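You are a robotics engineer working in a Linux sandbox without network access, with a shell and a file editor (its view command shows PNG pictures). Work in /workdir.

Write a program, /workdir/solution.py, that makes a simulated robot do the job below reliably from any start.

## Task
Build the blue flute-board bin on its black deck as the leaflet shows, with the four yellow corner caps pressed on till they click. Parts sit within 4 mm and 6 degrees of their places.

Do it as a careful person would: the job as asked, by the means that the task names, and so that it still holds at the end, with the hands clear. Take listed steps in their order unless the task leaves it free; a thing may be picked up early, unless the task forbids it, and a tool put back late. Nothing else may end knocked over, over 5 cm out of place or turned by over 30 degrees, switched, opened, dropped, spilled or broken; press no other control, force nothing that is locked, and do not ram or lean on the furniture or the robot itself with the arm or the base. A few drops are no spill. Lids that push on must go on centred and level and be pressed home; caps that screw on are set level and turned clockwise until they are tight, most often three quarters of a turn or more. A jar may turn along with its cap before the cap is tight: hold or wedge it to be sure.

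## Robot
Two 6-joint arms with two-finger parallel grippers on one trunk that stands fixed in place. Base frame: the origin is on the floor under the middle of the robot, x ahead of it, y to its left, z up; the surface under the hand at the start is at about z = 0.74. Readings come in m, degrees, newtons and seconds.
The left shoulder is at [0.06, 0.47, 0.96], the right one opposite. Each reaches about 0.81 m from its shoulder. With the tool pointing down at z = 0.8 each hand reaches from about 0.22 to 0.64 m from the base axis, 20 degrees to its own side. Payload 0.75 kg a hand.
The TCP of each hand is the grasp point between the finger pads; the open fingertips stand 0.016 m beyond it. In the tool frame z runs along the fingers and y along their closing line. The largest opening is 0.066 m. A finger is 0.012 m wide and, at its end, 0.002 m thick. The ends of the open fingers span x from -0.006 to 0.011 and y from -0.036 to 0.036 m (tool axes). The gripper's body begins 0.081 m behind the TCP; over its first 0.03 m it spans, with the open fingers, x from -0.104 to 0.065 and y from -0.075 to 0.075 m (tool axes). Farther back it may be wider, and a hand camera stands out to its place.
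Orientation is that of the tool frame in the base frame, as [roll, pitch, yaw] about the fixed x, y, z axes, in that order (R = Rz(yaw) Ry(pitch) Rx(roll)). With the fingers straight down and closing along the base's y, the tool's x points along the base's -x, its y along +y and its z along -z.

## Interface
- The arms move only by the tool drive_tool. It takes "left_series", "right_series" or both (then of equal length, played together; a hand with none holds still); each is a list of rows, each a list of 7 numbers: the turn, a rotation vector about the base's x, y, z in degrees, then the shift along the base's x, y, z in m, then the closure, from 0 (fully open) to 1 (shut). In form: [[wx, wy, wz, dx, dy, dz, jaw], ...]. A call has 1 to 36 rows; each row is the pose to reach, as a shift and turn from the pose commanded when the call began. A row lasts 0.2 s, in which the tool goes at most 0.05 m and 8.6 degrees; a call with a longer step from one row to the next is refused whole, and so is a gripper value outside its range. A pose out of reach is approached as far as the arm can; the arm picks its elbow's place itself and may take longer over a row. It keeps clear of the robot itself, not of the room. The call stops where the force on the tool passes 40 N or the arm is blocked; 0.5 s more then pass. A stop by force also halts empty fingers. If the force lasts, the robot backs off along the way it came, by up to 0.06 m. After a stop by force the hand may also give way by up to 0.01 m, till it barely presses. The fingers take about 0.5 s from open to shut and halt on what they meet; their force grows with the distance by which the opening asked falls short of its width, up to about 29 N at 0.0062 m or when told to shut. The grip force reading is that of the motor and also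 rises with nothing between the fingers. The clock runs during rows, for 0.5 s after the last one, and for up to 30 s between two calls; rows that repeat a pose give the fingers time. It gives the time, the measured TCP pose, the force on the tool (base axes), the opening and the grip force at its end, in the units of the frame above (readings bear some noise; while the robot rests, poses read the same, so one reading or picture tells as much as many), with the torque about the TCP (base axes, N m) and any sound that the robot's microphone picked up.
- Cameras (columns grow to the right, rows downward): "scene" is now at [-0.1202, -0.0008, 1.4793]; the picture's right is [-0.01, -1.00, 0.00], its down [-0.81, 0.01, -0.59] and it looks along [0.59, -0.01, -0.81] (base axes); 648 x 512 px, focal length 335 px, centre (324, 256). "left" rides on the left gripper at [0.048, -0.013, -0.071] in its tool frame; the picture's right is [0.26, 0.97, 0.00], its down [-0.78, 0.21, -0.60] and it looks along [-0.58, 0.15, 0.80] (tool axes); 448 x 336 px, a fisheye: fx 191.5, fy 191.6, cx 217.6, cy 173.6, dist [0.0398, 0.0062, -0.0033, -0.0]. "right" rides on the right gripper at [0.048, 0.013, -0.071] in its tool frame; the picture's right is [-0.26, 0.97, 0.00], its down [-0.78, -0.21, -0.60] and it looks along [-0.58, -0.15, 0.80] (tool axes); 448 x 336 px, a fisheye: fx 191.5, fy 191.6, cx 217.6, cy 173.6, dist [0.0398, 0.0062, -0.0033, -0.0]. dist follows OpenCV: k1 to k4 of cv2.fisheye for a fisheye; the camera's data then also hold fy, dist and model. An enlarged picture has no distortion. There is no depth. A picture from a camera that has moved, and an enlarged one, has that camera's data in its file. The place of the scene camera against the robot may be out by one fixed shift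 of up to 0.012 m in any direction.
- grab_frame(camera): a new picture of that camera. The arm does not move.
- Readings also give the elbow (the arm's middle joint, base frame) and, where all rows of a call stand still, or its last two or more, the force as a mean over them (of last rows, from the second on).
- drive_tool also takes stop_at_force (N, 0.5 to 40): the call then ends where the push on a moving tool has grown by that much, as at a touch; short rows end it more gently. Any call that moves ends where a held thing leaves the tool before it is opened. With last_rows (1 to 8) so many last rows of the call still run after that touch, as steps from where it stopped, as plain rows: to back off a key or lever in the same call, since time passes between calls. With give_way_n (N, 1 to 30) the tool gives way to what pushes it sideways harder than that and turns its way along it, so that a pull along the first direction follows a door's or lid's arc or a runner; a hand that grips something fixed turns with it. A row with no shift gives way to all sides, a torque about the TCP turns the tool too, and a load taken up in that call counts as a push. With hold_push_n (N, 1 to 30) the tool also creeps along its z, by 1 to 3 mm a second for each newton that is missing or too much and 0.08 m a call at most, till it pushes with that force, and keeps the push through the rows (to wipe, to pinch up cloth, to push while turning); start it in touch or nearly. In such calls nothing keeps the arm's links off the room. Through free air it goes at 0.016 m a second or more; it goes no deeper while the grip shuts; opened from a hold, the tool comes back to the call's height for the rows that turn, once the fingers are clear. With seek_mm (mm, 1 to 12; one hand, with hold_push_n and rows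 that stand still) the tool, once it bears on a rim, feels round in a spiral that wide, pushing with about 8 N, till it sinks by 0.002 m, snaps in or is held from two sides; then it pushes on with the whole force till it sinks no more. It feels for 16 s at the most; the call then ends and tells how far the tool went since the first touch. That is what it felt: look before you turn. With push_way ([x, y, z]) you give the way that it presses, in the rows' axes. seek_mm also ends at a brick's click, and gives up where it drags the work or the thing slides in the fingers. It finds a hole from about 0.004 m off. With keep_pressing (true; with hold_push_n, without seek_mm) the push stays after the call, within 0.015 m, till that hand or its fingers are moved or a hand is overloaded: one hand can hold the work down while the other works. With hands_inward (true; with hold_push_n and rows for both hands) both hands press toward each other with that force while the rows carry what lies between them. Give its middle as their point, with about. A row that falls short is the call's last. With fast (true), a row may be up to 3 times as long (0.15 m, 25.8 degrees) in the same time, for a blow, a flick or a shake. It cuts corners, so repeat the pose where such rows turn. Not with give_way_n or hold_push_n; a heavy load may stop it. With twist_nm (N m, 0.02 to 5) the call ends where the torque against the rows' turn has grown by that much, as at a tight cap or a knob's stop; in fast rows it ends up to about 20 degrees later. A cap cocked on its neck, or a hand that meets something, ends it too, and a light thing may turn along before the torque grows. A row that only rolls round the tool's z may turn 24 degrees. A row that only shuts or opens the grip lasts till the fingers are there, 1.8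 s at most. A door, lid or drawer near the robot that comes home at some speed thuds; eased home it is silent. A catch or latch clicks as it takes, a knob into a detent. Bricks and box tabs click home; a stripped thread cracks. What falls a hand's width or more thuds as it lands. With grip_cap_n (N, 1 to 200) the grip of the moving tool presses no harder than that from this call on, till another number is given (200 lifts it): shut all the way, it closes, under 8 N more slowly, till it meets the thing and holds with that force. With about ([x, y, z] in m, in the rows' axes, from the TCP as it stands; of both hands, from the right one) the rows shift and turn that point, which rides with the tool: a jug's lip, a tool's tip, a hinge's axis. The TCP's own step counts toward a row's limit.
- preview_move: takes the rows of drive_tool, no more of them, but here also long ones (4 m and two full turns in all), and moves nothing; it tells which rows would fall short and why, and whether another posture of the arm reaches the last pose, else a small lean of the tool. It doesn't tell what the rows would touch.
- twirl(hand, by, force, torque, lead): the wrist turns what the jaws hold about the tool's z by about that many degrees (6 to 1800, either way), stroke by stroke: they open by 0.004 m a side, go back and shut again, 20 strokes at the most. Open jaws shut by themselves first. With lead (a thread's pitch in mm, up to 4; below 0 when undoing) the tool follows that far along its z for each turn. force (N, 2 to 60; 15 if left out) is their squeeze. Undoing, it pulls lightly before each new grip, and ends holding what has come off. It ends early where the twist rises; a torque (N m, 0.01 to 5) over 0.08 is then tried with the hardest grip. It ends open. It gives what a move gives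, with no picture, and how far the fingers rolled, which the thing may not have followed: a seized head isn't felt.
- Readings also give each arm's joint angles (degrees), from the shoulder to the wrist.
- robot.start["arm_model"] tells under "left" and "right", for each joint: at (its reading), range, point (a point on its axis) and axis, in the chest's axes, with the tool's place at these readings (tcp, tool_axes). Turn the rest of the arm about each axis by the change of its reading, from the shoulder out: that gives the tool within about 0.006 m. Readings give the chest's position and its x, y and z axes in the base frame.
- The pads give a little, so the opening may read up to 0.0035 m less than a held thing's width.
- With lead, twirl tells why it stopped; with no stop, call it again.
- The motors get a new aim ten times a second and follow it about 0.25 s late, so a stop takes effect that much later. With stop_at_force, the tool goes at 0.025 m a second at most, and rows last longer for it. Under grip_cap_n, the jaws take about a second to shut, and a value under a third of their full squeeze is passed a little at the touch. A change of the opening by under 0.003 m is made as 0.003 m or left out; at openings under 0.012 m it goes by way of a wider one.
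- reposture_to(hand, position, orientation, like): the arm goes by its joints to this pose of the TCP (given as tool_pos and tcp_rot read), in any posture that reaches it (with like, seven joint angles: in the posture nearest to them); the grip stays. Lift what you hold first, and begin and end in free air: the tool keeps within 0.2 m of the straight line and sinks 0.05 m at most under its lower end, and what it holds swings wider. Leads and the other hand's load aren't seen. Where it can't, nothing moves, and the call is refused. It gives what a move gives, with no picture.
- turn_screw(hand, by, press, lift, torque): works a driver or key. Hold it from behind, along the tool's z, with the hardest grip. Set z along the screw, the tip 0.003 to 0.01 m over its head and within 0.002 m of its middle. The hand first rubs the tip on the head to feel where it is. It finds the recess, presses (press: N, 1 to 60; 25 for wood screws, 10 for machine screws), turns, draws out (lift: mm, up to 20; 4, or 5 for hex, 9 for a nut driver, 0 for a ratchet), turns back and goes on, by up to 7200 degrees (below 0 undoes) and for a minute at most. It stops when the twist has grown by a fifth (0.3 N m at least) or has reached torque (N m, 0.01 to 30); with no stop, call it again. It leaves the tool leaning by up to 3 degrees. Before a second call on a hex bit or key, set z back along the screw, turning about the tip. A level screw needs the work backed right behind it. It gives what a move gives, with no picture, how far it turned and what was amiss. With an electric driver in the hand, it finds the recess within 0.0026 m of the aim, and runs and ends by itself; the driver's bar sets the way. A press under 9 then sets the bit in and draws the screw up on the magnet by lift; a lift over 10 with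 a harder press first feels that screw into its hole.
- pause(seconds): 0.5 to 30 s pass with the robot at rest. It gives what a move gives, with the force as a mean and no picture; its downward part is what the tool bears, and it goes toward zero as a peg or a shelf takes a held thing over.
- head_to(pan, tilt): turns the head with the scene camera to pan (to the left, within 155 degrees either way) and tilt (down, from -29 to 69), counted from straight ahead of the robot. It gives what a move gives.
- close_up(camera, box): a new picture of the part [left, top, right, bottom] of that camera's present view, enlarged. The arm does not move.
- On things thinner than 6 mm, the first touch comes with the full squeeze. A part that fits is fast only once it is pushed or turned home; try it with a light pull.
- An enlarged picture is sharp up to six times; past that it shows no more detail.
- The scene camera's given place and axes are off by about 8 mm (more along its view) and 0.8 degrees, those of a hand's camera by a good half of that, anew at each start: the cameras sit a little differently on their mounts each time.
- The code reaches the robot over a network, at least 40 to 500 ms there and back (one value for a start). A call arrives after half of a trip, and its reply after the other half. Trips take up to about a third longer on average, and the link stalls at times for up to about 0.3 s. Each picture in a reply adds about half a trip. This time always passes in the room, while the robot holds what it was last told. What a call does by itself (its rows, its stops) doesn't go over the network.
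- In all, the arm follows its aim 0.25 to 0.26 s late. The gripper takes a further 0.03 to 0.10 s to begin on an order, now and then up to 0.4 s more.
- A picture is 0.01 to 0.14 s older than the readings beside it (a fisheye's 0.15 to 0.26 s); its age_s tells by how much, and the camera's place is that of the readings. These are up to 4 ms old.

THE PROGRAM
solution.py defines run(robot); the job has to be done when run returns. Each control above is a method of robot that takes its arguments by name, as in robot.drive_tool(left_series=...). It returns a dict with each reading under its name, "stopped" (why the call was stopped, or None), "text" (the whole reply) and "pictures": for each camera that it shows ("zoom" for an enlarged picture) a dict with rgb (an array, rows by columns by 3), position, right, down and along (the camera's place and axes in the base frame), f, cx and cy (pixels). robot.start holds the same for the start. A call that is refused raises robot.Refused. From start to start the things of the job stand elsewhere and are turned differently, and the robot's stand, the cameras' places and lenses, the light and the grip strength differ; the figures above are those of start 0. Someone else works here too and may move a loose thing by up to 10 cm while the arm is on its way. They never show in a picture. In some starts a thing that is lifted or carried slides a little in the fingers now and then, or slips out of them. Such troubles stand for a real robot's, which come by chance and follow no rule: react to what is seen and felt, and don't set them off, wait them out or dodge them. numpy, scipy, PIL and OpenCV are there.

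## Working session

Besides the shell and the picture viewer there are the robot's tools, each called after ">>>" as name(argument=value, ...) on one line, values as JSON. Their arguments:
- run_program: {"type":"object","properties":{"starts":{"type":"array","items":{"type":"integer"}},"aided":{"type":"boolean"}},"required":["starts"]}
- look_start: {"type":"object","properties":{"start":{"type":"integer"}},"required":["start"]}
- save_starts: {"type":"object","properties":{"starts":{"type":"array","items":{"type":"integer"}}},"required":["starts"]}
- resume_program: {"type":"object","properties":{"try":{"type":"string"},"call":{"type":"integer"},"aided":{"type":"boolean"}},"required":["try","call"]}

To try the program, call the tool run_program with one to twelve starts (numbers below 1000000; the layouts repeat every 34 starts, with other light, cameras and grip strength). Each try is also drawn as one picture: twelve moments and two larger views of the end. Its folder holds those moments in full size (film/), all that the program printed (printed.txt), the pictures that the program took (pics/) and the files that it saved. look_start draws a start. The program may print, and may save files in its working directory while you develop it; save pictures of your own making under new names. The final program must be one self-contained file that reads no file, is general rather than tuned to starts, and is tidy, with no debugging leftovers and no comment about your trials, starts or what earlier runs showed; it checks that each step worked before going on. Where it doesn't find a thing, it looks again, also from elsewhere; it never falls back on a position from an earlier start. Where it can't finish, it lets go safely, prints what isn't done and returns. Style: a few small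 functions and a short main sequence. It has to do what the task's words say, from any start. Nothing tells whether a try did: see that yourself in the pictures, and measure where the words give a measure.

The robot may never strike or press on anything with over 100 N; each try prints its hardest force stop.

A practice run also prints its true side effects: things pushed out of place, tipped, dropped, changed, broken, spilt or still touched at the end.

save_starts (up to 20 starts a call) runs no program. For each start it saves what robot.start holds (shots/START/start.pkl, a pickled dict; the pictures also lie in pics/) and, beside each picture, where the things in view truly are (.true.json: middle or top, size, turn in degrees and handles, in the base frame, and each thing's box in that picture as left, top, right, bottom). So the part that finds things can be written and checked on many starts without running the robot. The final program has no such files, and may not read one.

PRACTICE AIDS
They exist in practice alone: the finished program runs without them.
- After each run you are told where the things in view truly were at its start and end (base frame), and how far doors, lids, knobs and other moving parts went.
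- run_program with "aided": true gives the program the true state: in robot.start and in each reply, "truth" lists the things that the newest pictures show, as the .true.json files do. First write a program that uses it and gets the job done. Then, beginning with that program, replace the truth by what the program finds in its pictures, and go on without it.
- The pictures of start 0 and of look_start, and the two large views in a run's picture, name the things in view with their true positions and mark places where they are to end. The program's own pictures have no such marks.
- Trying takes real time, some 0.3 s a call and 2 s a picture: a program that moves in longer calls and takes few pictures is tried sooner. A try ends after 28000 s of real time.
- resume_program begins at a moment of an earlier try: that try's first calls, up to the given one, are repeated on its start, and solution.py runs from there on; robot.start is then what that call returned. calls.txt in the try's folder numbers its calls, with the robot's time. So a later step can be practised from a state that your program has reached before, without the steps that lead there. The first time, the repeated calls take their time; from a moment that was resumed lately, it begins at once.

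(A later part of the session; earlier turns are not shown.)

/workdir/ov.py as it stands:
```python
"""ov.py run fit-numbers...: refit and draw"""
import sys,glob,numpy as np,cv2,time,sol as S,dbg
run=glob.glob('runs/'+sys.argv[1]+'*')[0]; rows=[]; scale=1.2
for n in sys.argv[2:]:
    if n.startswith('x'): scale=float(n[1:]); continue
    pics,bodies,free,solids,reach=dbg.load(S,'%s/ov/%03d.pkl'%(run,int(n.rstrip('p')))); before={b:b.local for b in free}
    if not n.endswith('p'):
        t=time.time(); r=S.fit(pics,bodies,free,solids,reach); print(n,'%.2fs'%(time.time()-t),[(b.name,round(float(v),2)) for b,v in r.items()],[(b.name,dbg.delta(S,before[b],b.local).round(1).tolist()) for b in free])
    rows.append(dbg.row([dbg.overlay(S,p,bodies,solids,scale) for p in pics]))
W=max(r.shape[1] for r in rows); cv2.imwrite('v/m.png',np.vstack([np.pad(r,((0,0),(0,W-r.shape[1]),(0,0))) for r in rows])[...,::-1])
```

View /workdir/v/m.png

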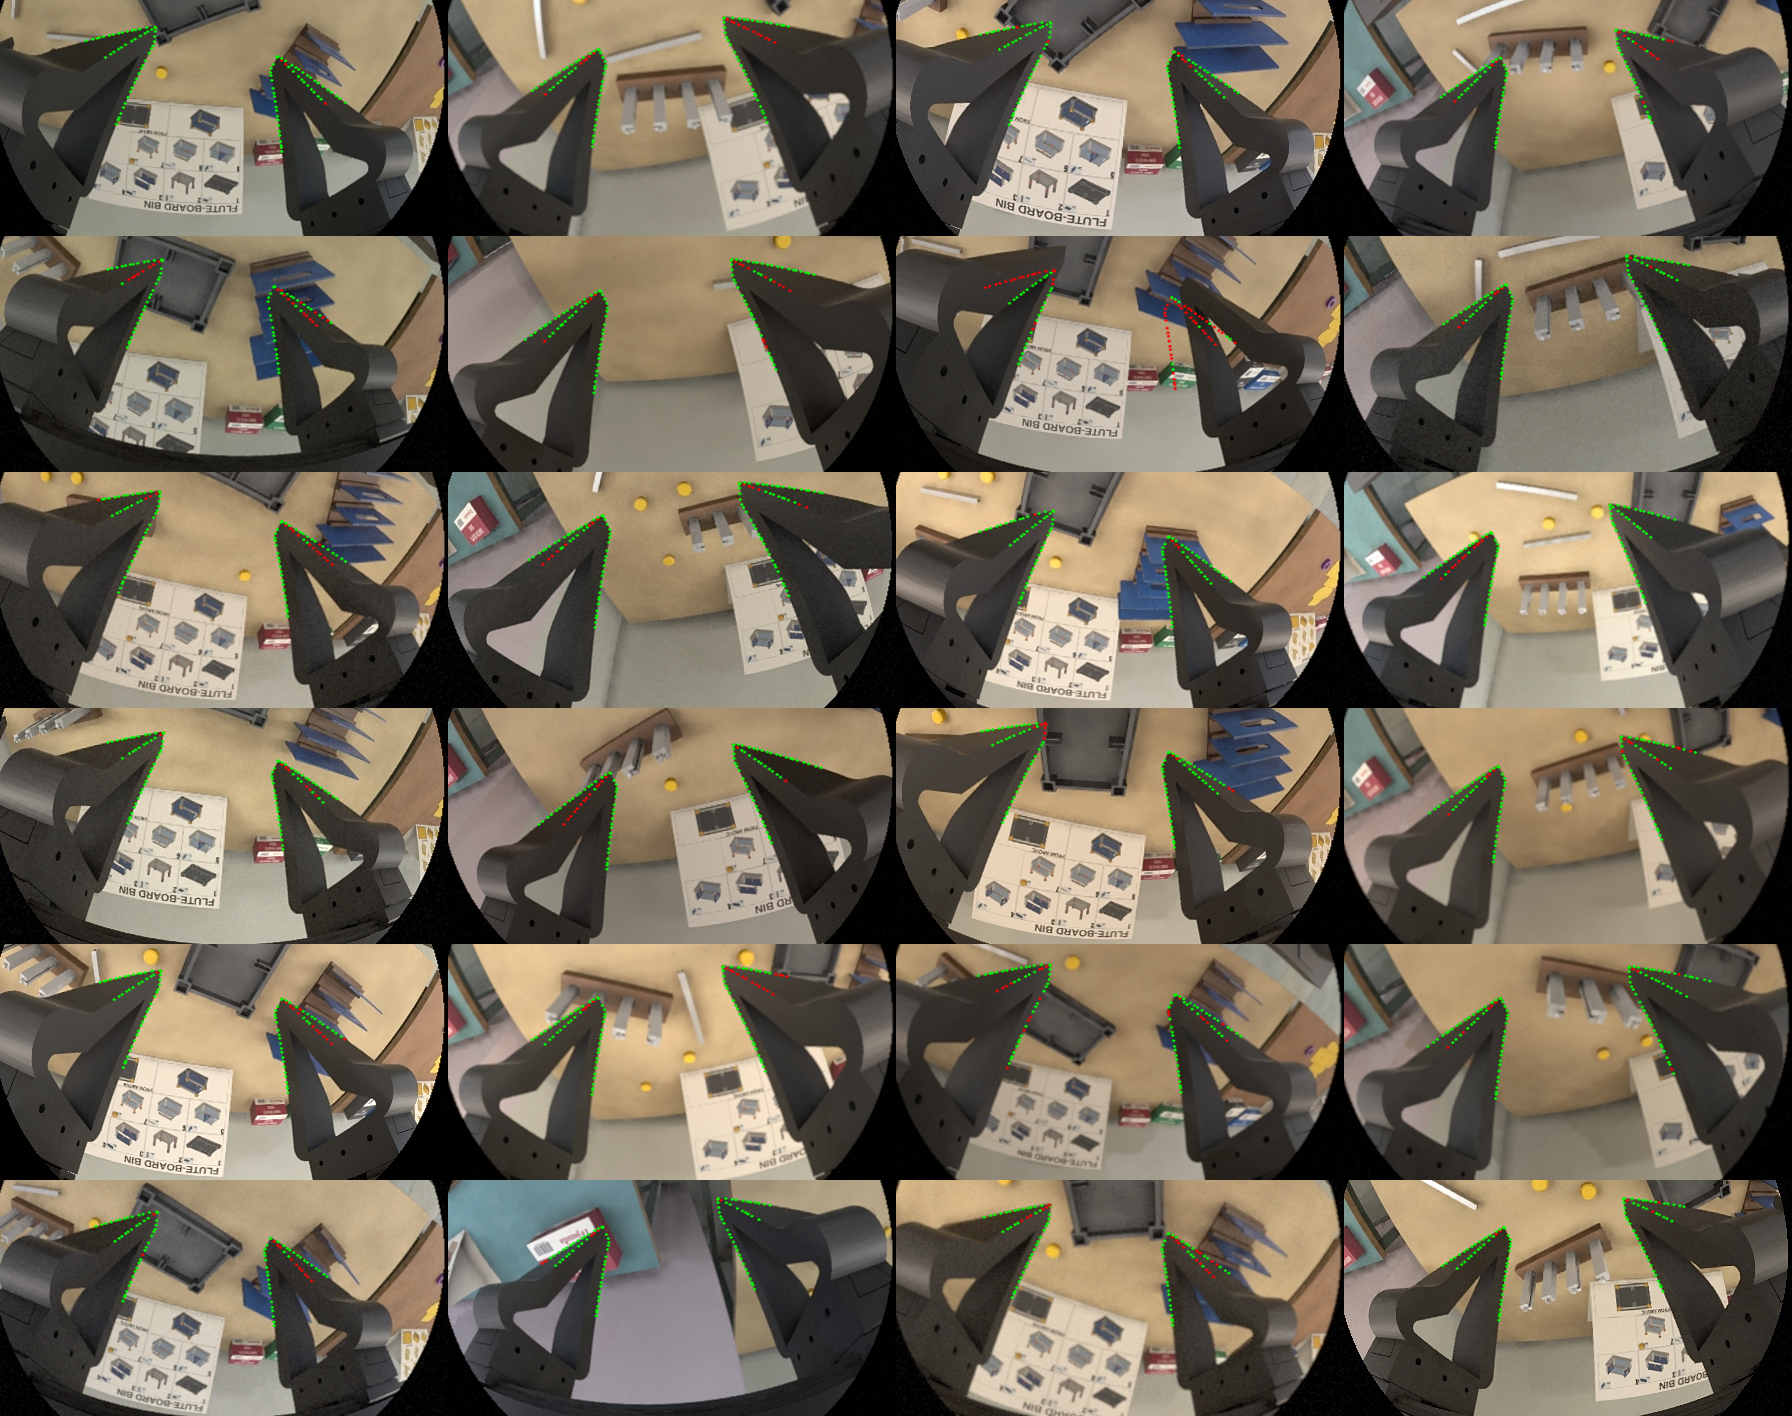

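```bash
cd /workdir && ls && wc -l src/*.py xp.py dbg.py ov.py && cat build.sh && cat src/a_geometry.py
```

```text
__pycache__
an1.py
an2.py
an3.py
an4.py
an5.py
build.sh
cal1.py
cal2.py
cal3.py
dbg.py
dev.py
dimfit.py
exp1.py
kin0.py
lay.py
mont.py
ov.py
pics
plot.py
runs
shots
sol.py
solution.py
src
start0
t1.py
topview.py
v
vis0.py
xp.py
  186 src/a_geometry.py
  187 src/b_vision.py
  177 src/c_arms.py
  120 src/e_handling.py
   31 xp.py
   65 dbg.py
   10 ov.py
  776 total
cat src/*.py > sol.py
"""Builds the flute-board bin. Lengths are in millimetres and angles in degrees throughout."""
import itertools

import cv2
import numpy as np
from scipy.ndimage import maximum_filter1d
from scipy.spatial import ConvexHull
from scipy.spatial.transform import Rotation

inv, norm = np.linalg.inv, np.linalg.norm
TABLE = 740.0


class Trouble(Exception):
    """A step has not worked."""


# ---------------------------------------------------------------- poses

def stack(*values):
    return np.stack(np.broadcast_arrays(*values), -1).astype(float)


def pose(place=(0, 0, 0), turn=(0, 0, 0)):
    """A 4x4 pose from a place and a rotation vector, or an array of them from arrays."""
    place, turn = np.broadcast_arrays(place, np.radians(turn))
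    T = np.zeros((*place.shape[:-1], 4, 4))
    T[..., :3, :3] = Rotation.from_rotvec(turn.reshape(-1, 3).copy()).as_matrix().reshape(*turn.shape, 3)
    T[..., :3, 3], T[..., 3, 3] = place, 1
    return T


def shift(x=0.0, y=0.0, z=0.0):
    return pose(stack(x, y, z))


def spin(x=0.0, y=0.0, z=0.0):
    return pose(turn=stack(x, y, z))


def apply(T, points):
    return np.asarray(points, float) @ T[:3, :3].T + T[:3, 3]


def unit(vectors):
    return vectors / (norm(vectors, axis=-1, keepdims=True) + 1e-12)


def turn_between(A, B):
    """The rotation vector, in the base's axes, that takes pose A to pose B."""
    return Rotation.from_matrix(B[:3, :3] @ A[:3, :3].T).as_rotvec(degrees=True)


def heading(vector):
    return np.degrees(np.arctan2(vector[..., 1], vector[..., 0]))


def arccos(value):
    return np.degrees(np.arccos(np.clip(value, -1, 1)))


def placed(T, place):
    """The pose T, moved to another place."""
    T = T.copy()
    T[..., :3, 3] = place
    return T


# ---------------------------------------------------------------- shapes

def box(x, y, z):
    return np.array(list(itertools.product(x, y, z)), float)


def lathe(profile, sides=20):
    angles = np.arange(sides) * 2 * np.pi / sides
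    return np.array([[r * np.cos(a), r * np.sin(a), z] for r, z in profile for a in angles])


class Shape:
    """A union of convex pieces. Those in `pieces` have their edges sampled; `bulk` only hides things."""

    def __init__(self, pieces, bulk=(), step=1.5):
        hulls = [ConvexHull(p) for p in [*pieces, *bulk]]
        self.planes = [np.unique(h.equations.round(6), axis=0) for h in hulls]
        self.corners = np.vstack([h.points for h in hulls])
        self.middle = (self.corners.min(0) + self.corners.max(0)) / 2
        self.radius = norm(self.corners - self.middle, axis=1).max()
        rows = np.array([[*row, k] for k in range(len(pieces)) for row in self.edge_samples(hulls[k], step)])
        rows = rows.reshape(-1, 14)
        for k, planes in enumerate(self.planes):
            for a, b in ((6, 9), (9, 6)):
                beside = rows[:, :3] + 0.2 * rows[:, a:a + 3] - 0.1 * rows[:, b:b + 3]
                rows = rows[((beside @ planes[:, :3].T + planes[:, 3]).max(1) > 0) | (rows[:, 13] == k)]
        self.points, self.tangents, self.face1, self.face2 = (rows[:, k:k + 3] for k in (0, 3, 6, 9))
        self.spacing = rows[:, 12]

    @staticmethod
    def edge_samples(hull, step):
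        normals = hull.equations[:, :3]
        for i, j in np.ndindex(hull.neighbors.shape):
            other = hull.neighbors[i, j]
            if other > i and normals[i] @ normals[other] < 0.9999:
                a, b = hull.points[np.delete(hull.simplices[i], j)]
                count = max(1, round(norm(b - a) / step))
                for t in (np.arange(count) + 0.5) / count:
                    yield [*(a + (b - a) * t), *unit(b - a), *normals[i], *normals[other], norm(b - a) / count]

    def hides(self, eye, points):
        """Which of the points the shape hides from the eye."""
        rays = points - eye
        length = norm(rays, axis=1)
        along = np.clip(rays @ (self.middle - eye) / length ** 2, 0, 1)
        near = np.flatnonzero(norm(eye + rays * along[:, None] - self.middle, axis=1) < self.radius)
        hidden = np.zeros(len(points), bool)
        for planes in self.planes if len(near) else ():
            slope = planes[:, :3] @ rays[near].T + 1e-9
            cut = -(planes[:, :3] @ eye + planes[:, 3] + 0.05)[:, None] / slope
            enter, leave = np.where(slope < 0, cut, 0).max(0), np.where(slope > 0, cut, 1).min(0)
            hidden[near] |= enter < np.minimum(leave, 1 - 0.3 / length[near])
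        return hidden

    def gap(self, points):
        """About how far the nearest of the points is from the shape; below zero if it is inside."""
        return min((points @ planes[:, :3].T + planes[:, 3]).max(1).min() for planes in self.planes)


def deck_shape():
    pieces = [box((-114.5, 114.5), (-84.5, 84.5), (0, 5.3))]
    for s in (1, -1):
        pieces += [box((-89.9, 89.9), (66.15 * s, 73.85 * s), (0, 27.5)),
                   box((96.15 * s, 103.85 * s), (-59.9, 59.9), (0, 27.5))]
    for sx, sy, s in itertools.product((1, -1), repeat=3):
        rim = ((-14.5, 14.5), (10.1 * s, 14.5 * s))
        pieces += [box(*sides, (0, 28)) + [100 * sx, 70 * sy, 0] for sides in (rim, rim[::-1])]
    clips = [box((3.6 * sx, 5.2 * sx), (39.4 * sy, 66.2 * sy), (0, 26)) for sx in (1, -1) for sy in (1, -1)]
    return Shape(pieces + clips)


def post_shape():
    """The grooves face +x and +y."""
    shaft = (22, 112)
    return Shape([box((-10, 4.7), (-10, 4.7), shaft), box((-10, 10), (-10, -2.35), shaft),
                  box((-10, -2.35), (-10, 10), shaft), box((2.35, 10), (2.35, 10), shaft),
                  box((-9.75, 9.75), (-9.75, 9.75), (0, 22)), lathe([(3.9, 112), (3.9, 118), (2.8, 121)])], step=1)


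def wall_shape(length, height):
    return Shape([box((-length / 2, length / 2), (-2, 2), (0, height))])


def finger_shape(side):
    tip = np.vstack([box((-2.4, 7.4), (0.1, 1.8), (16.2,)), box((-19.1, 16.6), (4.75, 22.3), (-30,))])
    root = np.vstack([box((-19.5, 18), (4.5, 23), (-29,)), box((-27, 29), (4, 28), (-40, -54))])
    slide = box((-27, 22), (4, 28), (-54, -70))
    return Shape([tip * [1, side, 1]], [root * [1, side, 1], slide * [1, side, 1]], step=1)


DECK = deck_shape()
CHANNEL_SHAPE = Shape([box((-89, 89), (-6, 6), (0, 16))])
CAP_SHAPE = Shape([lathe([(15, 0), (15, 13), (12, 16)], 32)], step=1)
FINGERS = [finger_shape(1), finger_shape(-1)]
GRIPPER = Shape([], [box((-40, 28), (-78, 78), (-97, -68)), box((-45, 30), (-30, 30), (-215, -97)),
                     box((-128, -45), (-25, 25), (-136, -90))])
HAND_CAMERA = Shape([], [box((-12, 12), (-12, 12), (-22, 0))])
LINK = Shape([], [box((-38, 38), (-38, 38), (-25, 325))])


class Body:
    """Something with a pose, which may ride on another body."""

    def __init__(self, name, shape=None, colour=None, local=None, parent=None):
        self.name, self.shape, self.colour, self.parent = name, shape, colour, parent
        self.local = np.eye(4) if local is None else local

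    @property
    def T(self):
        return self.parent.T @ self.local if self.parent else self.local

    def ride_on(self, parent):
        self.local = inv(parent.T) @ self.T if parent else self.T
        self.parent = parent

    def rides_on(self, other):
        return self is other or (self.parent is not None and self.parent.rides_on(other))
```

```bash
cd /workdir && cat src/b_vision.py
```

```text
# ---------------------------------------------------------------- fitting shapes to pictures

ALIKE = ('black', 'grey', 'finger'), ('blue',), ('yellow',)


def ramp(value, zero, one):
    return np.clip((value - zero) / (one - zero), 0, 1)


class Camera(Body):
    def __init__(self, name, first, parent=None):
        axes = np.array([first['right'], first['down'], first['along']]).T
        super().__init__(name, local=pose(first['position'] * 1000, Rotation.from_matrix(axes).as_rotvec(degrees=True)))
        self.ride_on(parent)
        self.cast = 0.0
        self.first = Picture(self, first)


class Picture:
    def __init__(self, camera, data):
        self.camera, self.rgb, self.dist = camera, data['rgb'], data.get('dist')
        self.focal = np.array([data['f'], data.get('fy', data['f'])])
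        self.centre = np.array([data['cx'], data['cy']]) - 0.5
        self.size = np.array(self.rgb.shape[1::-1])
        self.tones = cv2.GaussianBlur(10 * np.sqrt(self.rgb.astype(np.float32) + 4), (0, 0), 0.7)
        self.masks = {}

    def project(self, points):
        q = apply(inv(self.camera.T), points)
        if self.dist is None:
            return q[..., :2] / np.maximum(q[..., 2:], 1) * self.focal + self.centre
        angle = np.arctan2(norm(q[..., :2], axis=-1, keepdims=True), q[..., 2:])
        return unit(q[..., :2]) * angle * np.polyval([*self.dist[::-1], 1], angle ** 2) * self.focal + self.centre

    def shows(self, pixels):
        inside = ((pixels > 4) & (pixels < self.size - 5)).all(-1)
        return inside if self.dist is None else inside & (norm(pixels - self.centre, axis=-1) < 0.47 * self.size[0])

    def mask(self, colour):
        """How much each pixel looks like that colour, from 0 to 1."""
        if not self.masks:
            smooth = cv2.GaussianBlur(self.rgb.astype(np.float32), (0, 0), 1) + 6
            warmth, value = np.log(smooth[..., 0] / smooth[..., 2]) - self.camera.cast, smooth[..., 1]
            neutral = ramp(warmth, 0.4, 0.25) * ramp(warmth, -0.5, -0.3)
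            self.masks = {'black': neutral * ramp(value, 130, 100), 'grey': neutral * ramp(value, 45, 65),
                          'blue': ramp(warmth, -0.2, -0.5), 'yellow': ramp(warmth, 0.95, 1.3),
                          'finger': ramp(smooth.max(2), 76, 51)}
        return self.masks[colour]


def sample(image, pixels, how=cv2.INTER_LINEAR):
    pixels = pixels.astype(np.float32)
    return cv2.remap(image, pixels[..., 0], pixels[..., 1], how, borderMode=cv2.BORDER_REPLICATE)


def hidden_by(bodies, eye, points):
    hidden = np.zeros(len(points), bool)
    for body in bodies:
        back = inv(body.T)
        hidden[~hidden] = body.shape.hides(apply(back, eye), apply(back, points[~hidden]))
    return hidden


class Edges:
    """The edge samples of some bodies that a picture should show; with `outline`, only those against another colour."""

    def __init__(self, picture, bodies, solids, outline=False):
        self.picture, self.bodies = picture, bodies
        eye = picture.camera.T[:3, 3]
        rows = [self.facing(body, eye, outline) for body in bodies]
        owner = np.concatenate([np.full(len(r), k) for k, r in enumerate(rows)])
        points, tangents, outward = np.concatenate(rows).transpose(1, 0, 2)
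        keep = ~hidden_by(solids, eye, points)
        for alike in ALIKE if outline else ():
            mine = keep & np.array([body.colour in alike for body in bodies])[owner]
            behind = eye + 4 * (points[mine] + 2 * outward[mine] - eye)
            keep[mine] = ~hidden_by([s for s in solids if s.colour in alike], eye, behind)
        self.owner, self.points, self.pixels = owner[keep], points[keep], picture.project(points[keep])
        self.along = unit(self.drift(tangents[keep]))
        self.normals = self.along[:, ::-1] * [1, -1]
        scale = (self.drift(outward[keep]) * self.normals).sum(1)
        self.normals, self.scale = self.normals * np.sign(scale)[:, None], abs(scale)

    def facing(self, body, eye, outline):
        """Places, directions and outward normals of the samples on the body's near side, some pixels apart."""
        shape, T = body.shape, body.T
        sight = apply(inv(T), eye) - shape.points
        front1, front2 = (sight * shape.face1).sum(1) > 0, (sight * shape.face2).sum(1) > 0
        crease = front1 & ((shape.face1 * shape.face2).sum(1) < 0.9) & (not outline)
        pixels = self.picture.project(apply(T, shape.points))
        spacing = norm(self.picture.project(apply(T, shape.points + shape.tangents)) - pixels, axis=1) * shape.spacing
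        sparse = np.arange(len(pixels)) * 0.618034 % 1 < spacing / 5
        outward = unit(np.cross(sight, shape.tangents))
        outward *= np.sign((outward * (shape.face1 + shape.face2)).sum(1))[:, None]
        rows = np.stack([apply(T, shape.points), shape.tangents @ T[:3, :3].T, outward @ T[:3, :3].T], 1)
        return rows[((front1 ^ front2) | crease) & sparse & self.picture.shows(pixels)]

    def drift(self, directions):
        """Pixels moved for each millimetre."""
        return (self.picture.project(self.points + 0.01 * directions) - self.pixels) * 100

    def across(self, offsets):
        return self.pixels[:, None] + self.normals[:, None] * offsets[..., None]

    def colouring(self, spots):
        values = np.zeros(spots.shape[:2])
        for k in np.unique(self.owner):
            values[self.owner == k] = sample(self.picture.mask(self.bodies[k].colour), spots[self.owner == k])
        return values

    def colour_ends(self, reach):
        """Pixel offsets, up to `reach` millimetres away, at which each body's colour ends, and how clearly."""
        offsets = np.clip(reach * self.scale / 24, 0.5, 4)[:, None] * np.arange(-28, 29)
        total = np.cumsum(self.colouring(self.across(offsets)), 1)
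        drop = (2 * total[:, 4:-4] - total[:, :-8] - total[:, 8:]) / 4
        found, strength = peaks(drop, (offsets[:, 4:-4] + offsets[:, 5:-3]) / 2)
        return found, ramp(strength, 0.2, 0.6)

    def contrasts(self, reach):
        """Pixel offsets, up to `reach` millimetres away, at which the picture has an edge, and how clearly."""
        count = int(np.clip(2 * reach * np.median(self.scale), 8, 70))
        offsets = np.arange(-count, count + 1) * np.full((len(self.pixels), 1), 0.5)
        spots = self.across(offsets)
        profile = sum(sample(self.picture.tones, spots + k * self.along[:, None], cv2.INTER_CUBIC) for k in (-2, 0, 2)) / 3
        found, strength = peaks(norm(profile[:, 2:] - profile[:, :-2], axis=2), offsets[:, 1:-1])
        return found, ramp(strength, 1.5, 6) * (0.5 + 0.5 * self.colouring(self.across(found - 2)))

    def slopes(self, free):
        """How the samples move across their edges with the six pose numbers of each free body."""
        slope = np.stack([(self.drift(axis) * self.normals).sum(1) for axis in np.eye(3)], 1)
        columns = []
        for body in free:
            T = body.T
            sign = np.array([b.rides_on(body) for b in self.bodies], float) - self.picture.camera.rides_on(body)
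            push = slope * sign[self.owner, None]
            columns += [push @ T[:3, :3], np.radians(np.cross(self.points - T[:3, 3], push)) @ T[:3, :3]]
        return np.hstack(columns)


def peaks(values, offsets):
    """The offsets and heights of the four best peaks in each row."""
    crest = values * (values >= maximum_filter1d(values, 7))
    best = np.argsort(-crest[:, 1:-1] * (1.3 - abs(np.linspace(-1, 1, values.shape[1] - 2))))[:, :4] + 1
    before, top, after = (np.take_along_axis(values, best + k, 1) for k in (-1, 0, 1))
    fraction = np.clip((before - after) / np.minimum(before - 2 * top + after, -1e-6) / 2, -0.5, 0.5)
    return offsets[:, :1] + (best + fraction) * np.diff(offsets[:, :2]), np.take_along_axis(crest, best, 1)


def best_match(slopes, found, strength, blurs, now, starts):
    """Robust least squares from several starts, in units of the doubts; the best result and each sample's match."""
    x = starts
    for blur in blurs:
        misses = found - ((x - now) @ slopes.T)[..., None]
        match = strength / (1 + (misses / blur[:, None]) ** 2) ** 2
        pick = match.argmax(2)[..., None]
        miss, match = (np.take_along_axis(a, pick, 2)[..., 0] for a in (misses, match))
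        best = (match.sum(1) / 4 - (x ** 2).sum(1) / 2).argmax()
        weighted = slopes.T * (match / blur ** 2 / 4)[:, None]
        x = x + np.linalg.solve(weighted @ slopes + np.eye(len(now)), weighted @ miss[..., None] - x[..., None])[..., 0]
    return x[best], (abs(miss[best]) < 0.8) & (match[best] > 0.08)


def fit(pictures, bodies, free, solids, reach=0):
    """Moves the free bodies till the edges of `bodies` lie on those in the pictures.

    `free` gives each one's doubt as six numbers (three shifts, three turns, in its own axes). With a `reach`,
    colours that far off are sought first. Returns for each body the share of its edges that are matched.
    """
    first, doubts = [body.local for body in free], np.concatenate(list(free.values())).astype(float)
    x, hits, owner, random = np.zeros(len(doubts)), np.zeros(0), np.zeros(0), np.random.default_rng(0)
    by_colour = [(True, reach * part, 12) for part in (1, 0.6, 0.3) if reach]
    for outline, span, count in by_colour + [(False, 5, 24), (False, 2.5, 12), (False, 0, 1)]:
        views = [edges for edges in (Edges(p, bodies, solids, outline) for p in pictures) if len(edges.owner)]
        if not views:
            continue
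        columns = [(e.slopes(free) * doubts, e.scale, e.owner, *(e.colour_ends(span) if outline else e.contrasts(span)))
                   for e in views]
        slopes, scale, owner, found, strength = (np.concatenate(column) for column in zip(*columns))
        blurs = [np.hypot(span * part * scale, 2 if outline else 0.8) for part in (0.5, 0.35, 0.2, 0.12, 0.06, 0, 0)]
        shaken = np.repeat(random.random((count, len(free))) < 1.2 / len(free), 6, 1) * (np.arange(count) > 0)[:, None]
        starts = x + shaken * random.normal(0, 0.5, shaken.shape)
        x, hits = best_match(slopes, found, strength, blurs[:5] if outline else blurs, x, starts)
        for body, local, change in zip(free, first, (x * doubts).reshape(-1, 6)):
            body.local = local @ pose(change[:3], change[3:])
    return {body: hits[owner == k].sum() / ((owner == k).sum() + 10) for k, body in enumerate(bodies)}
```

```bash
cd /workdir && cat src/c_arms.py src/e_handling.py
```

```text
# ---------------------------------------------------------------- arms

UPPER_ARM, FOREARM, HAND = 305.8, 300.0, 199.7
SAG = np.array([0, -1.52, -0.38, 0, -0.05, 0])
FRICTION = np.array([0.14, 1.22, 0.32, 0.18, 0.23, 0.18])
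STRETCH = 601.0  # from shoulder to wrist
OPENING = 66.0


def grip_pose(towards=0.0, lean=0.0):
    """Fingers down with the camera behind them as seen along the heading `towards`, leaning ahead by `lean`."""
    return spin(z=towards) @ spin(y=180 - lean)


class Arm:
    def __init__(self, rig, side):
        self.rig, self.side = rig, side
        self.shoulder = 1000 * (np.array(rig.reply['chest position']) + rig.reply['arm_model'][side]['point'][1])
        self.error, self.closure = np.eye(4), 0.0
        self.learnt, self.command, self.anchored = np.zeros((2, 6)), None, False
        self.hand = Body(side + ' hand', GRIPPER, 'black')
        self.fingers = [Body('finger', shape, 'finger', parent=self.hand) for shape in FINGERS]
        self.links = [Body('link', LINK, 'black'), Body('link', LINK, 'black')]
        self.update(rig.reply)
        self.camera = Camera(side, rig.reply['pictures'][side], self.hand)
        self.solids = [self.hand, *self.fingers, *self.links, Body('camera', HAND_CAMERA, 'black', parent=self.camera)]

    def update(self, reply):
        turn = Rotation.from_euler('xyz', reply[self.side + '_tcp_rot'], degrees=True).as_rotvec(degrees=True)
        self.reading = pose(1000 * np.array(reply[self.side + '_tool_pos']), turn)
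        self.joints = self.inverse(self.reading)
        self.opening = 1000 * reply[self.side + '_opening']
        self.force = np.array(reply[self.side + '_ft_force'])
        self.hand.local = self.corrected(self.reading, self.error)
        for finger, side in zip(self.fingers, (1, -1)):
            finger.local = shift(y=side * self.opening / 2)
        self.links[0].local, self.links[1].local = self.forward(self.joints)[:2]

    def forward(self, q):
        """Poses of the upper arm, the forearm and the tool."""
        turns = spin(y=q * [0, 1, 1, 0, 1, 0], z=q * [1, 0, 0, 1, 0, 1])
        upper = placed(turns[0] @ turns[1], self.shoulder)
        fore = placed(upper @ turns[2], apply(upper, (0, 0, UPPER_ARM)))
        wrist = placed(fore @ turns[3] @ turns[4] @ turns[5], apply(fore, (0, 0, FOREARM)))
        return upper, fore, placed(wrist, apply(wrist, (0, 0, HAND)))

    def wrist(self, T):
        return T[..., :3, 3] - HAND * T[..., :3, 2] - self.shoulder

    def inverse(self, T):
        wrist = self.wrist(T)
        span = norm(wrist, axis=-1)
        bend = arccos((span ** 2 - UPPER_ARM ** 2 - FOREARM ** 2) / (2 * UPPER_ARM * FOREARM))
        rise = arccos(wrist[..., 2] / span) - arccos((span ** 2 + UPPER_ARM ** 2 - FOREARM ** 2) / (2 * UPPER_ARM * span))
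        R = spin(y=-rise - bend) @ spin(z=-heading(wrist)) @ T
        return stack(heading(wrist), rise, bend, heading(R[..., 2]), arccos(R[..., 2, 2]), heading(R[..., 2, :2] * [-1, 1]))

    def own_axes(self, T):
        return pose(T[..., :3, 3], stack(0, 0, heading(T[..., :3, 3] - self.shoulder)))

    def corrected(self, T, error):
        """Applies an error of the readings, which is kept in axes that turn with the arm."""
        axes = self.own_axes(T)
        return axes @ error @ inv(axes) @ T

    def learn(self):
        """Takes the hand's fitted pose as the truth behind the present reading."""
        axes = self.own_axes(self.reading)
        self.error = inv(axes) @ self.hand.local @ inv(self.reading) @ axes

    def joints_for(self, T):
        """Joint angles that put the hand at T, leaning it where the arm is too short."""
        aim = self.corrected(T, inv(self.error))
        aim = aim @ inv(self.corrected(aim, self.error)) @ T
        out = aim[:3, 3] - self.shoulder
        lean = arccos(aim[:3, 2] @ unit(out)) - arccos((out @ out + HAND ** 2 - STRETCH ** 2) / (2 * HAND * norm(out)))
        return self.inverse(placed(pose(turn=unit(np.cross(aim[:3, 2], out)) * max(lean, 0)) @ aim, aim[:3, 3]))

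    def line(self, T, speed):
        """Joint angles, row by row, that take the tool straight to T."""
        start, end = self.joints, self.joints_for(T)
        steps = [self.forward(q)[2] for q in np.linspace(start, end, 9)]
        a, b = steps[0][:3, 3], steps[-1][:3, 3]
        turn = 8 * max(norm(turn_between(A, B)) for A, B in zip(steps, steps[1:]))
        count = int(max(norm(b - a) / speed, turn / min(6.5, speed / 2))) + 1
        return [self.inverse(placed(self.forward(start + (end - start) * t)[2], a + (b - a) * t))
                for t in np.linspace(0, 1, count + 1)[1:]]

    def trail(self, q, way):
        """By how much each joint stays behind its command as it turns that way."""
        weight = np.ones(6)
        weight[1] = (UPPER_ARM * np.sin(np.radians(q[1])) + FOREARM * np.sin(np.radians(q[1] + q[2]))) / 500
        return (SAG + way * FRICTION) * weight + np.where(way > 0, self.learnt[1], self.learnt[0])

    def follow(self, path, free=True, **options):
        """Plays joint angles, leading each joint by what it trails; in `free` air it learns how much that is."""
        lead, last, way, rows = self.inverse(self.command) - self.joints, self.joints, np.zeros(6), []
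        for q in path:
            moving = abs(q - last) > 0.04
            way, last = np.where(moving, np.sign(q - last), way), np.where(moving, q, last)
            T = self.forward(q + np.where(way, self.trail(q, way), lead))[2]
            rows.append([*turn_between(self.command, T), *(T[:3, 3] - self.command[:3, 3]) / 1000, self.closure])
        reply = self.rig.drive(**{self.side + '_series': rows + rows[-1:]}, fast=not options, **options)
        self.command = T
        if reply['stopped'] or 'out of reach' in reply['text']:
            self.command, self.anchored = self.forward(self.joints + SAG)[2], False
        elif free:
            self.learnt = np.clip(self.learnt + 0.6 * (path[-1] - self.joints) * [way < 0, way > 0], -1, 1)
        return reply

    def move(self, T, speed=40, **options):
        path = self.line(T, speed)
        self.learnt *= self.anchored * np.exp(-norm(T[:3, 3] - self.hand.T[:3, 3]) / 300)
        while path:
            reply = self.follow(path[:22], **options)
            path = [] if reply['stopped'] else path[22:]
        return reply

    def anchor(self):
        """Commands the present pose outright, which is needed at the start and after a stop."""
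        if not self.anchored:
            self.command, self.anchored = self.forward(self.joints + SAG)[2], True
            angles = Rotation.from_matrix(self.command[:3, :3]).as_euler('xyz', degrees=True)
            self.rig.take(self.rig.robot.reposture_to(
                hand=self.side, position=list(self.command[:3, 3] / 1000), orientation=list(angles)))

    def settle(self, T, within=1.5, tries=4):
        """Moves to T and corrects till the tool is that near it."""
        for _ in range(tries):
            self.move(T, 15)
            if norm(self.hand.T[:3, 3] - T[:3, 3]) < within and norm(turn_between(self.hand.T, T)) < 1:
                break

    def open_to(self, width, **options):
        self.closure = float(np.clip(1 - width / OPENING, 0, 1))
        return self.rig.drive(**{self.side + '_series': [[0, 0, 0, 0, 0, 0, self.closure]] * 2}, **options)


class Rig:
    """The robot with its cameras, and the things it knows of."""

    def __init__(self, robot):
        self.robot, self.reply, self.things = robot, robot.start, []
        self.scene = Camera('scene', robot.start['pictures']['scene'])
        self.arms = self.left, self.right = Arm(self, 'left'), Arm(self, 'right')

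    def take(self, reply):
        self.reply = reply
        for arm in self.arms:
            arm.update(reply)
        return reply

    def drive(self, **arguments):
        return self.take(self.robot.drive_tool(**arguments))

    def solids(self):
        return self.things + self.left.solids + self.right.solids

    def picture(self, camera, points=None, margin=12):
        """A new picture: the whole view, or an enlargement round the points."""
        if points is None:
            return Picture(camera, self.robot.grab_frame(camera=camera.name)['pictures'][camera.name])
        size = camera.first.size
        pixels = np.clip(camera.first.project(points), 0, size)
        shape = size / size[0] if camera is self.scene else np.ones(2)
        half = shape * np.clip(((np.ptp(pixels, axis=0) / 2 + margin) / shape).max(), size[0] / 12, size[1] / 2 - 1)
        middle = np.clip((pixels.min(0) + pixels.max(0)) / 2, half, size - half)
        corners = [int(v) for v in (*(middle - half), *(middle + half))]
        return Picture(camera, self.robot.close_up(camera=camera.name, box=corners)['pictures']['zoom'])

    def fit(self, pictures, bodies, free, reach=0):
        shares = fit(pictures, bodies, free, self.solids(), reach)
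        for arm in self.arms:
            arm.learn()
        return shares


# ---------------------------------------------------------------- the parts

def grasps(height, headings, leans, offsets=(0,)):
    """Poses of the tool on a part, and what each costs: upright and at the first offset is best."""
    towards, lean, offset = (a.ravel() for a in np.meshgrid(headings, leans, offsets))
    poses = spin(z=towards) @ shift(x=offset, z=height) @ grip_pose(0, lean)
    return poses, abs(lean - leans[0]) / 15 + abs(offset - offsets[0]) / 30


class Kind:
    """`width` is what the jaws close on; `entry` how far above its seat the part begins to engage."""

    def __init__(self, name, shape, colour, width, entry, holds, twins):
        self.name, self.shape, self.colour, self.width, self.entry = name, shape, colour, width, entry
        self.grasps, self.costs = holds
        self.twins = spin(z=np.arange(twins) * 360 / twins)
        self.foot = shape.corners[shape.corners[:, 2] < 1]


QUARTERS, HALVES = (0, 90, 180, 270), (0, 180)
POST = Kind('post', post_shape(), 'grey', 20, 23, grasps(100, QUARTERS, (10, 0, 20, 30, 45, 60, 70)), 1)
LONG_WALL = Kind('long wall', wall_shape(189, 87), 'blue', 4, 90, grasps(81, HALVES, (10, 0, 20, 30), (-20, 0, -40)), 2)
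SHORT_WALL = Kind('short wall', wall_shape(129, 89.5), 'blue', 4, 90, grasps(84, HALVES, (10, 0, 20, 30), (0, -15)), 2)
CHANNEL = Kind('channel', CHANNEL_SHAPE, 'grey', 12, 17, grasps(19, HALVES, (10, 0, 20, 30, 40), (-20, 0, -40)), 2)
CAP = Kind('cap', CAP_SHAPE, 'yellow', 30, 9, grasps(19, range(0, 360, 30), (10, 0, 20, 30, 40)), 12)


class Part(Body):
    def __init__(self, kind, local):
        super().__init__(kind.name, kind.shape, kind.colour, local)
        self.kind = kind


def corners_of(*bodies):
    return np.vstack([apply(body.T, body.shape.corners) for body in bodies])


# ---------------------------------------------------------------- keeping clear

def skin(shape, step):
    """Points spread over the faces of a shape."""
    low, high = shape.corners.min(0), shape.corners.max(0)
    points = box(*(np.linspace(a, b, int((b - a) / step) + 2) for a, b in zip(low, high)))
    depth = np.min([(points @ planes[:, :3].T + planes[:, 3]).max(1) for planes in shape.planes], 0)
    return np.vstack([shape.corners, points[(depth < 0.3 * step) & (depth > -0.7 * step)]])


FINGER_SKIN, GRIPPER_SKIN = skin(FINGERS[0], 5), np.vstack([skin(GRIPPER, 10), box((38, 50, 65), (-24, 0, 24), (-72, -95))])


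def clearance(T, opening, things):
    """How far the gripper at T stays from the things."""
    finger = FINGER_SKIN + [0, opening / 2, 0]
    points = apply(T, np.vstack([finger, finger * [1, -1, 1], GRIPPER_SKIN]))
    gaps = [30]
    for thing in things:
        local = apply(inv(thing.T), points)
        local = local[((local > thing.shape.corners.min(0) - 30) & (local < thing.shape.corners.max(0) + 30)).all(1)]
        gaps += [thing.shape.gap(local)] if len(local) else []
    return min(gaps)


def strain(arm, T):
    """What a pose costs the arm; infinite where it is out of reach."""
    aim = arm.corrected(T, inv(arm.error))
    span, q = norm(arm.wrist(aim), axis=-1), arm.inverse(aim)
    cost = ramp(span, 555, 595) + ramp(q[..., 4], 40, 20) + 2 * ramp(abs(q[..., 5]), 80, 150) + ramp(abs(q[..., 3]), 45, 110)
    fine = (span > 200) & (span < 595) & (q[..., 4] > 20) & (q[..., 4] < 118) & (abs(q[..., [3, 5]]) < [110, 150]).all(-1)
    return np.where(fine, cost, np.inf)


# ---------------------------------------------------------------- handling

HAND_DOUBT, FIRST_DOUBT = (3, 3, 3, 1, 1, 1), (10, 10, 10, 4, 4, 4)
HELD_DOUBT, LYING_DOUBT = (2, 0.5, 2, 1, 2, 1), (4, 4, 1, 0.3, 0.3, 2)
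CEILING = TABLE + 150


def look(arm, bodies, free, spots, reach=0):
    rig = arm.rig
    pictures = [rig.picture(arm.camera), rig.picture(arm.camera, spots), rig.picture(rig.scene, spots)]
    return rig.fit(pictures, bodies, {arm.hand: HAND_DOUBT, **free}, reach)


def raised(T, height):
    return shift(z=max(0, height - T[2, 3])) @ T


def travel(arm, T, hanging=20):
    """Goes up, across and down, so that what hangs below the TCP clears everything."""
    for stop in (raised(arm.hand.T, CEILING + hanging), raised(T, CEILING + hanging), T):
        if norm(stop - arm.hand.T) > 3:
            arm.move(stop)
        arm.anchor()


def park(arm):
    side = np.sign(arm.shoulder[1])
    travel(arm, placed(grip_pose(-20 * side), (280, 500 * side, 1080)))
    arm.move(placed(grip_pose(-20 * side), (280, 500 * side, 1080)))


def grip(arm, body, grasp, width, company):
    rig = arm.rig
    arm.open_to(width + 20)
    travel(arm, body.T @ grasp @ shift(z=-60))
    rig.fit([rig.picture(arm.camera)], company, {arm.hand: FIRST_DOUBT}, 25)
    for back in (35, 0):
        arm.settle(body.T @ grasp @ shift(z=-back), 1.5)
        look(arm, company, {b: LYING_DOUBT for b in company if not b.parent}, corners_of(body))
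    arm.settle(body.T @ grasp, 1)
    arm.open_to(0)
    if abs(arm.opening - width + 1) > 2.5:
        raise Trouble(f'the {body.name} is not between the fingers')


def let_go(arm, width):
    arm.open_to(width + 16)
    arm.move(arm.hand.T @ shift(z=-45), 12)
```

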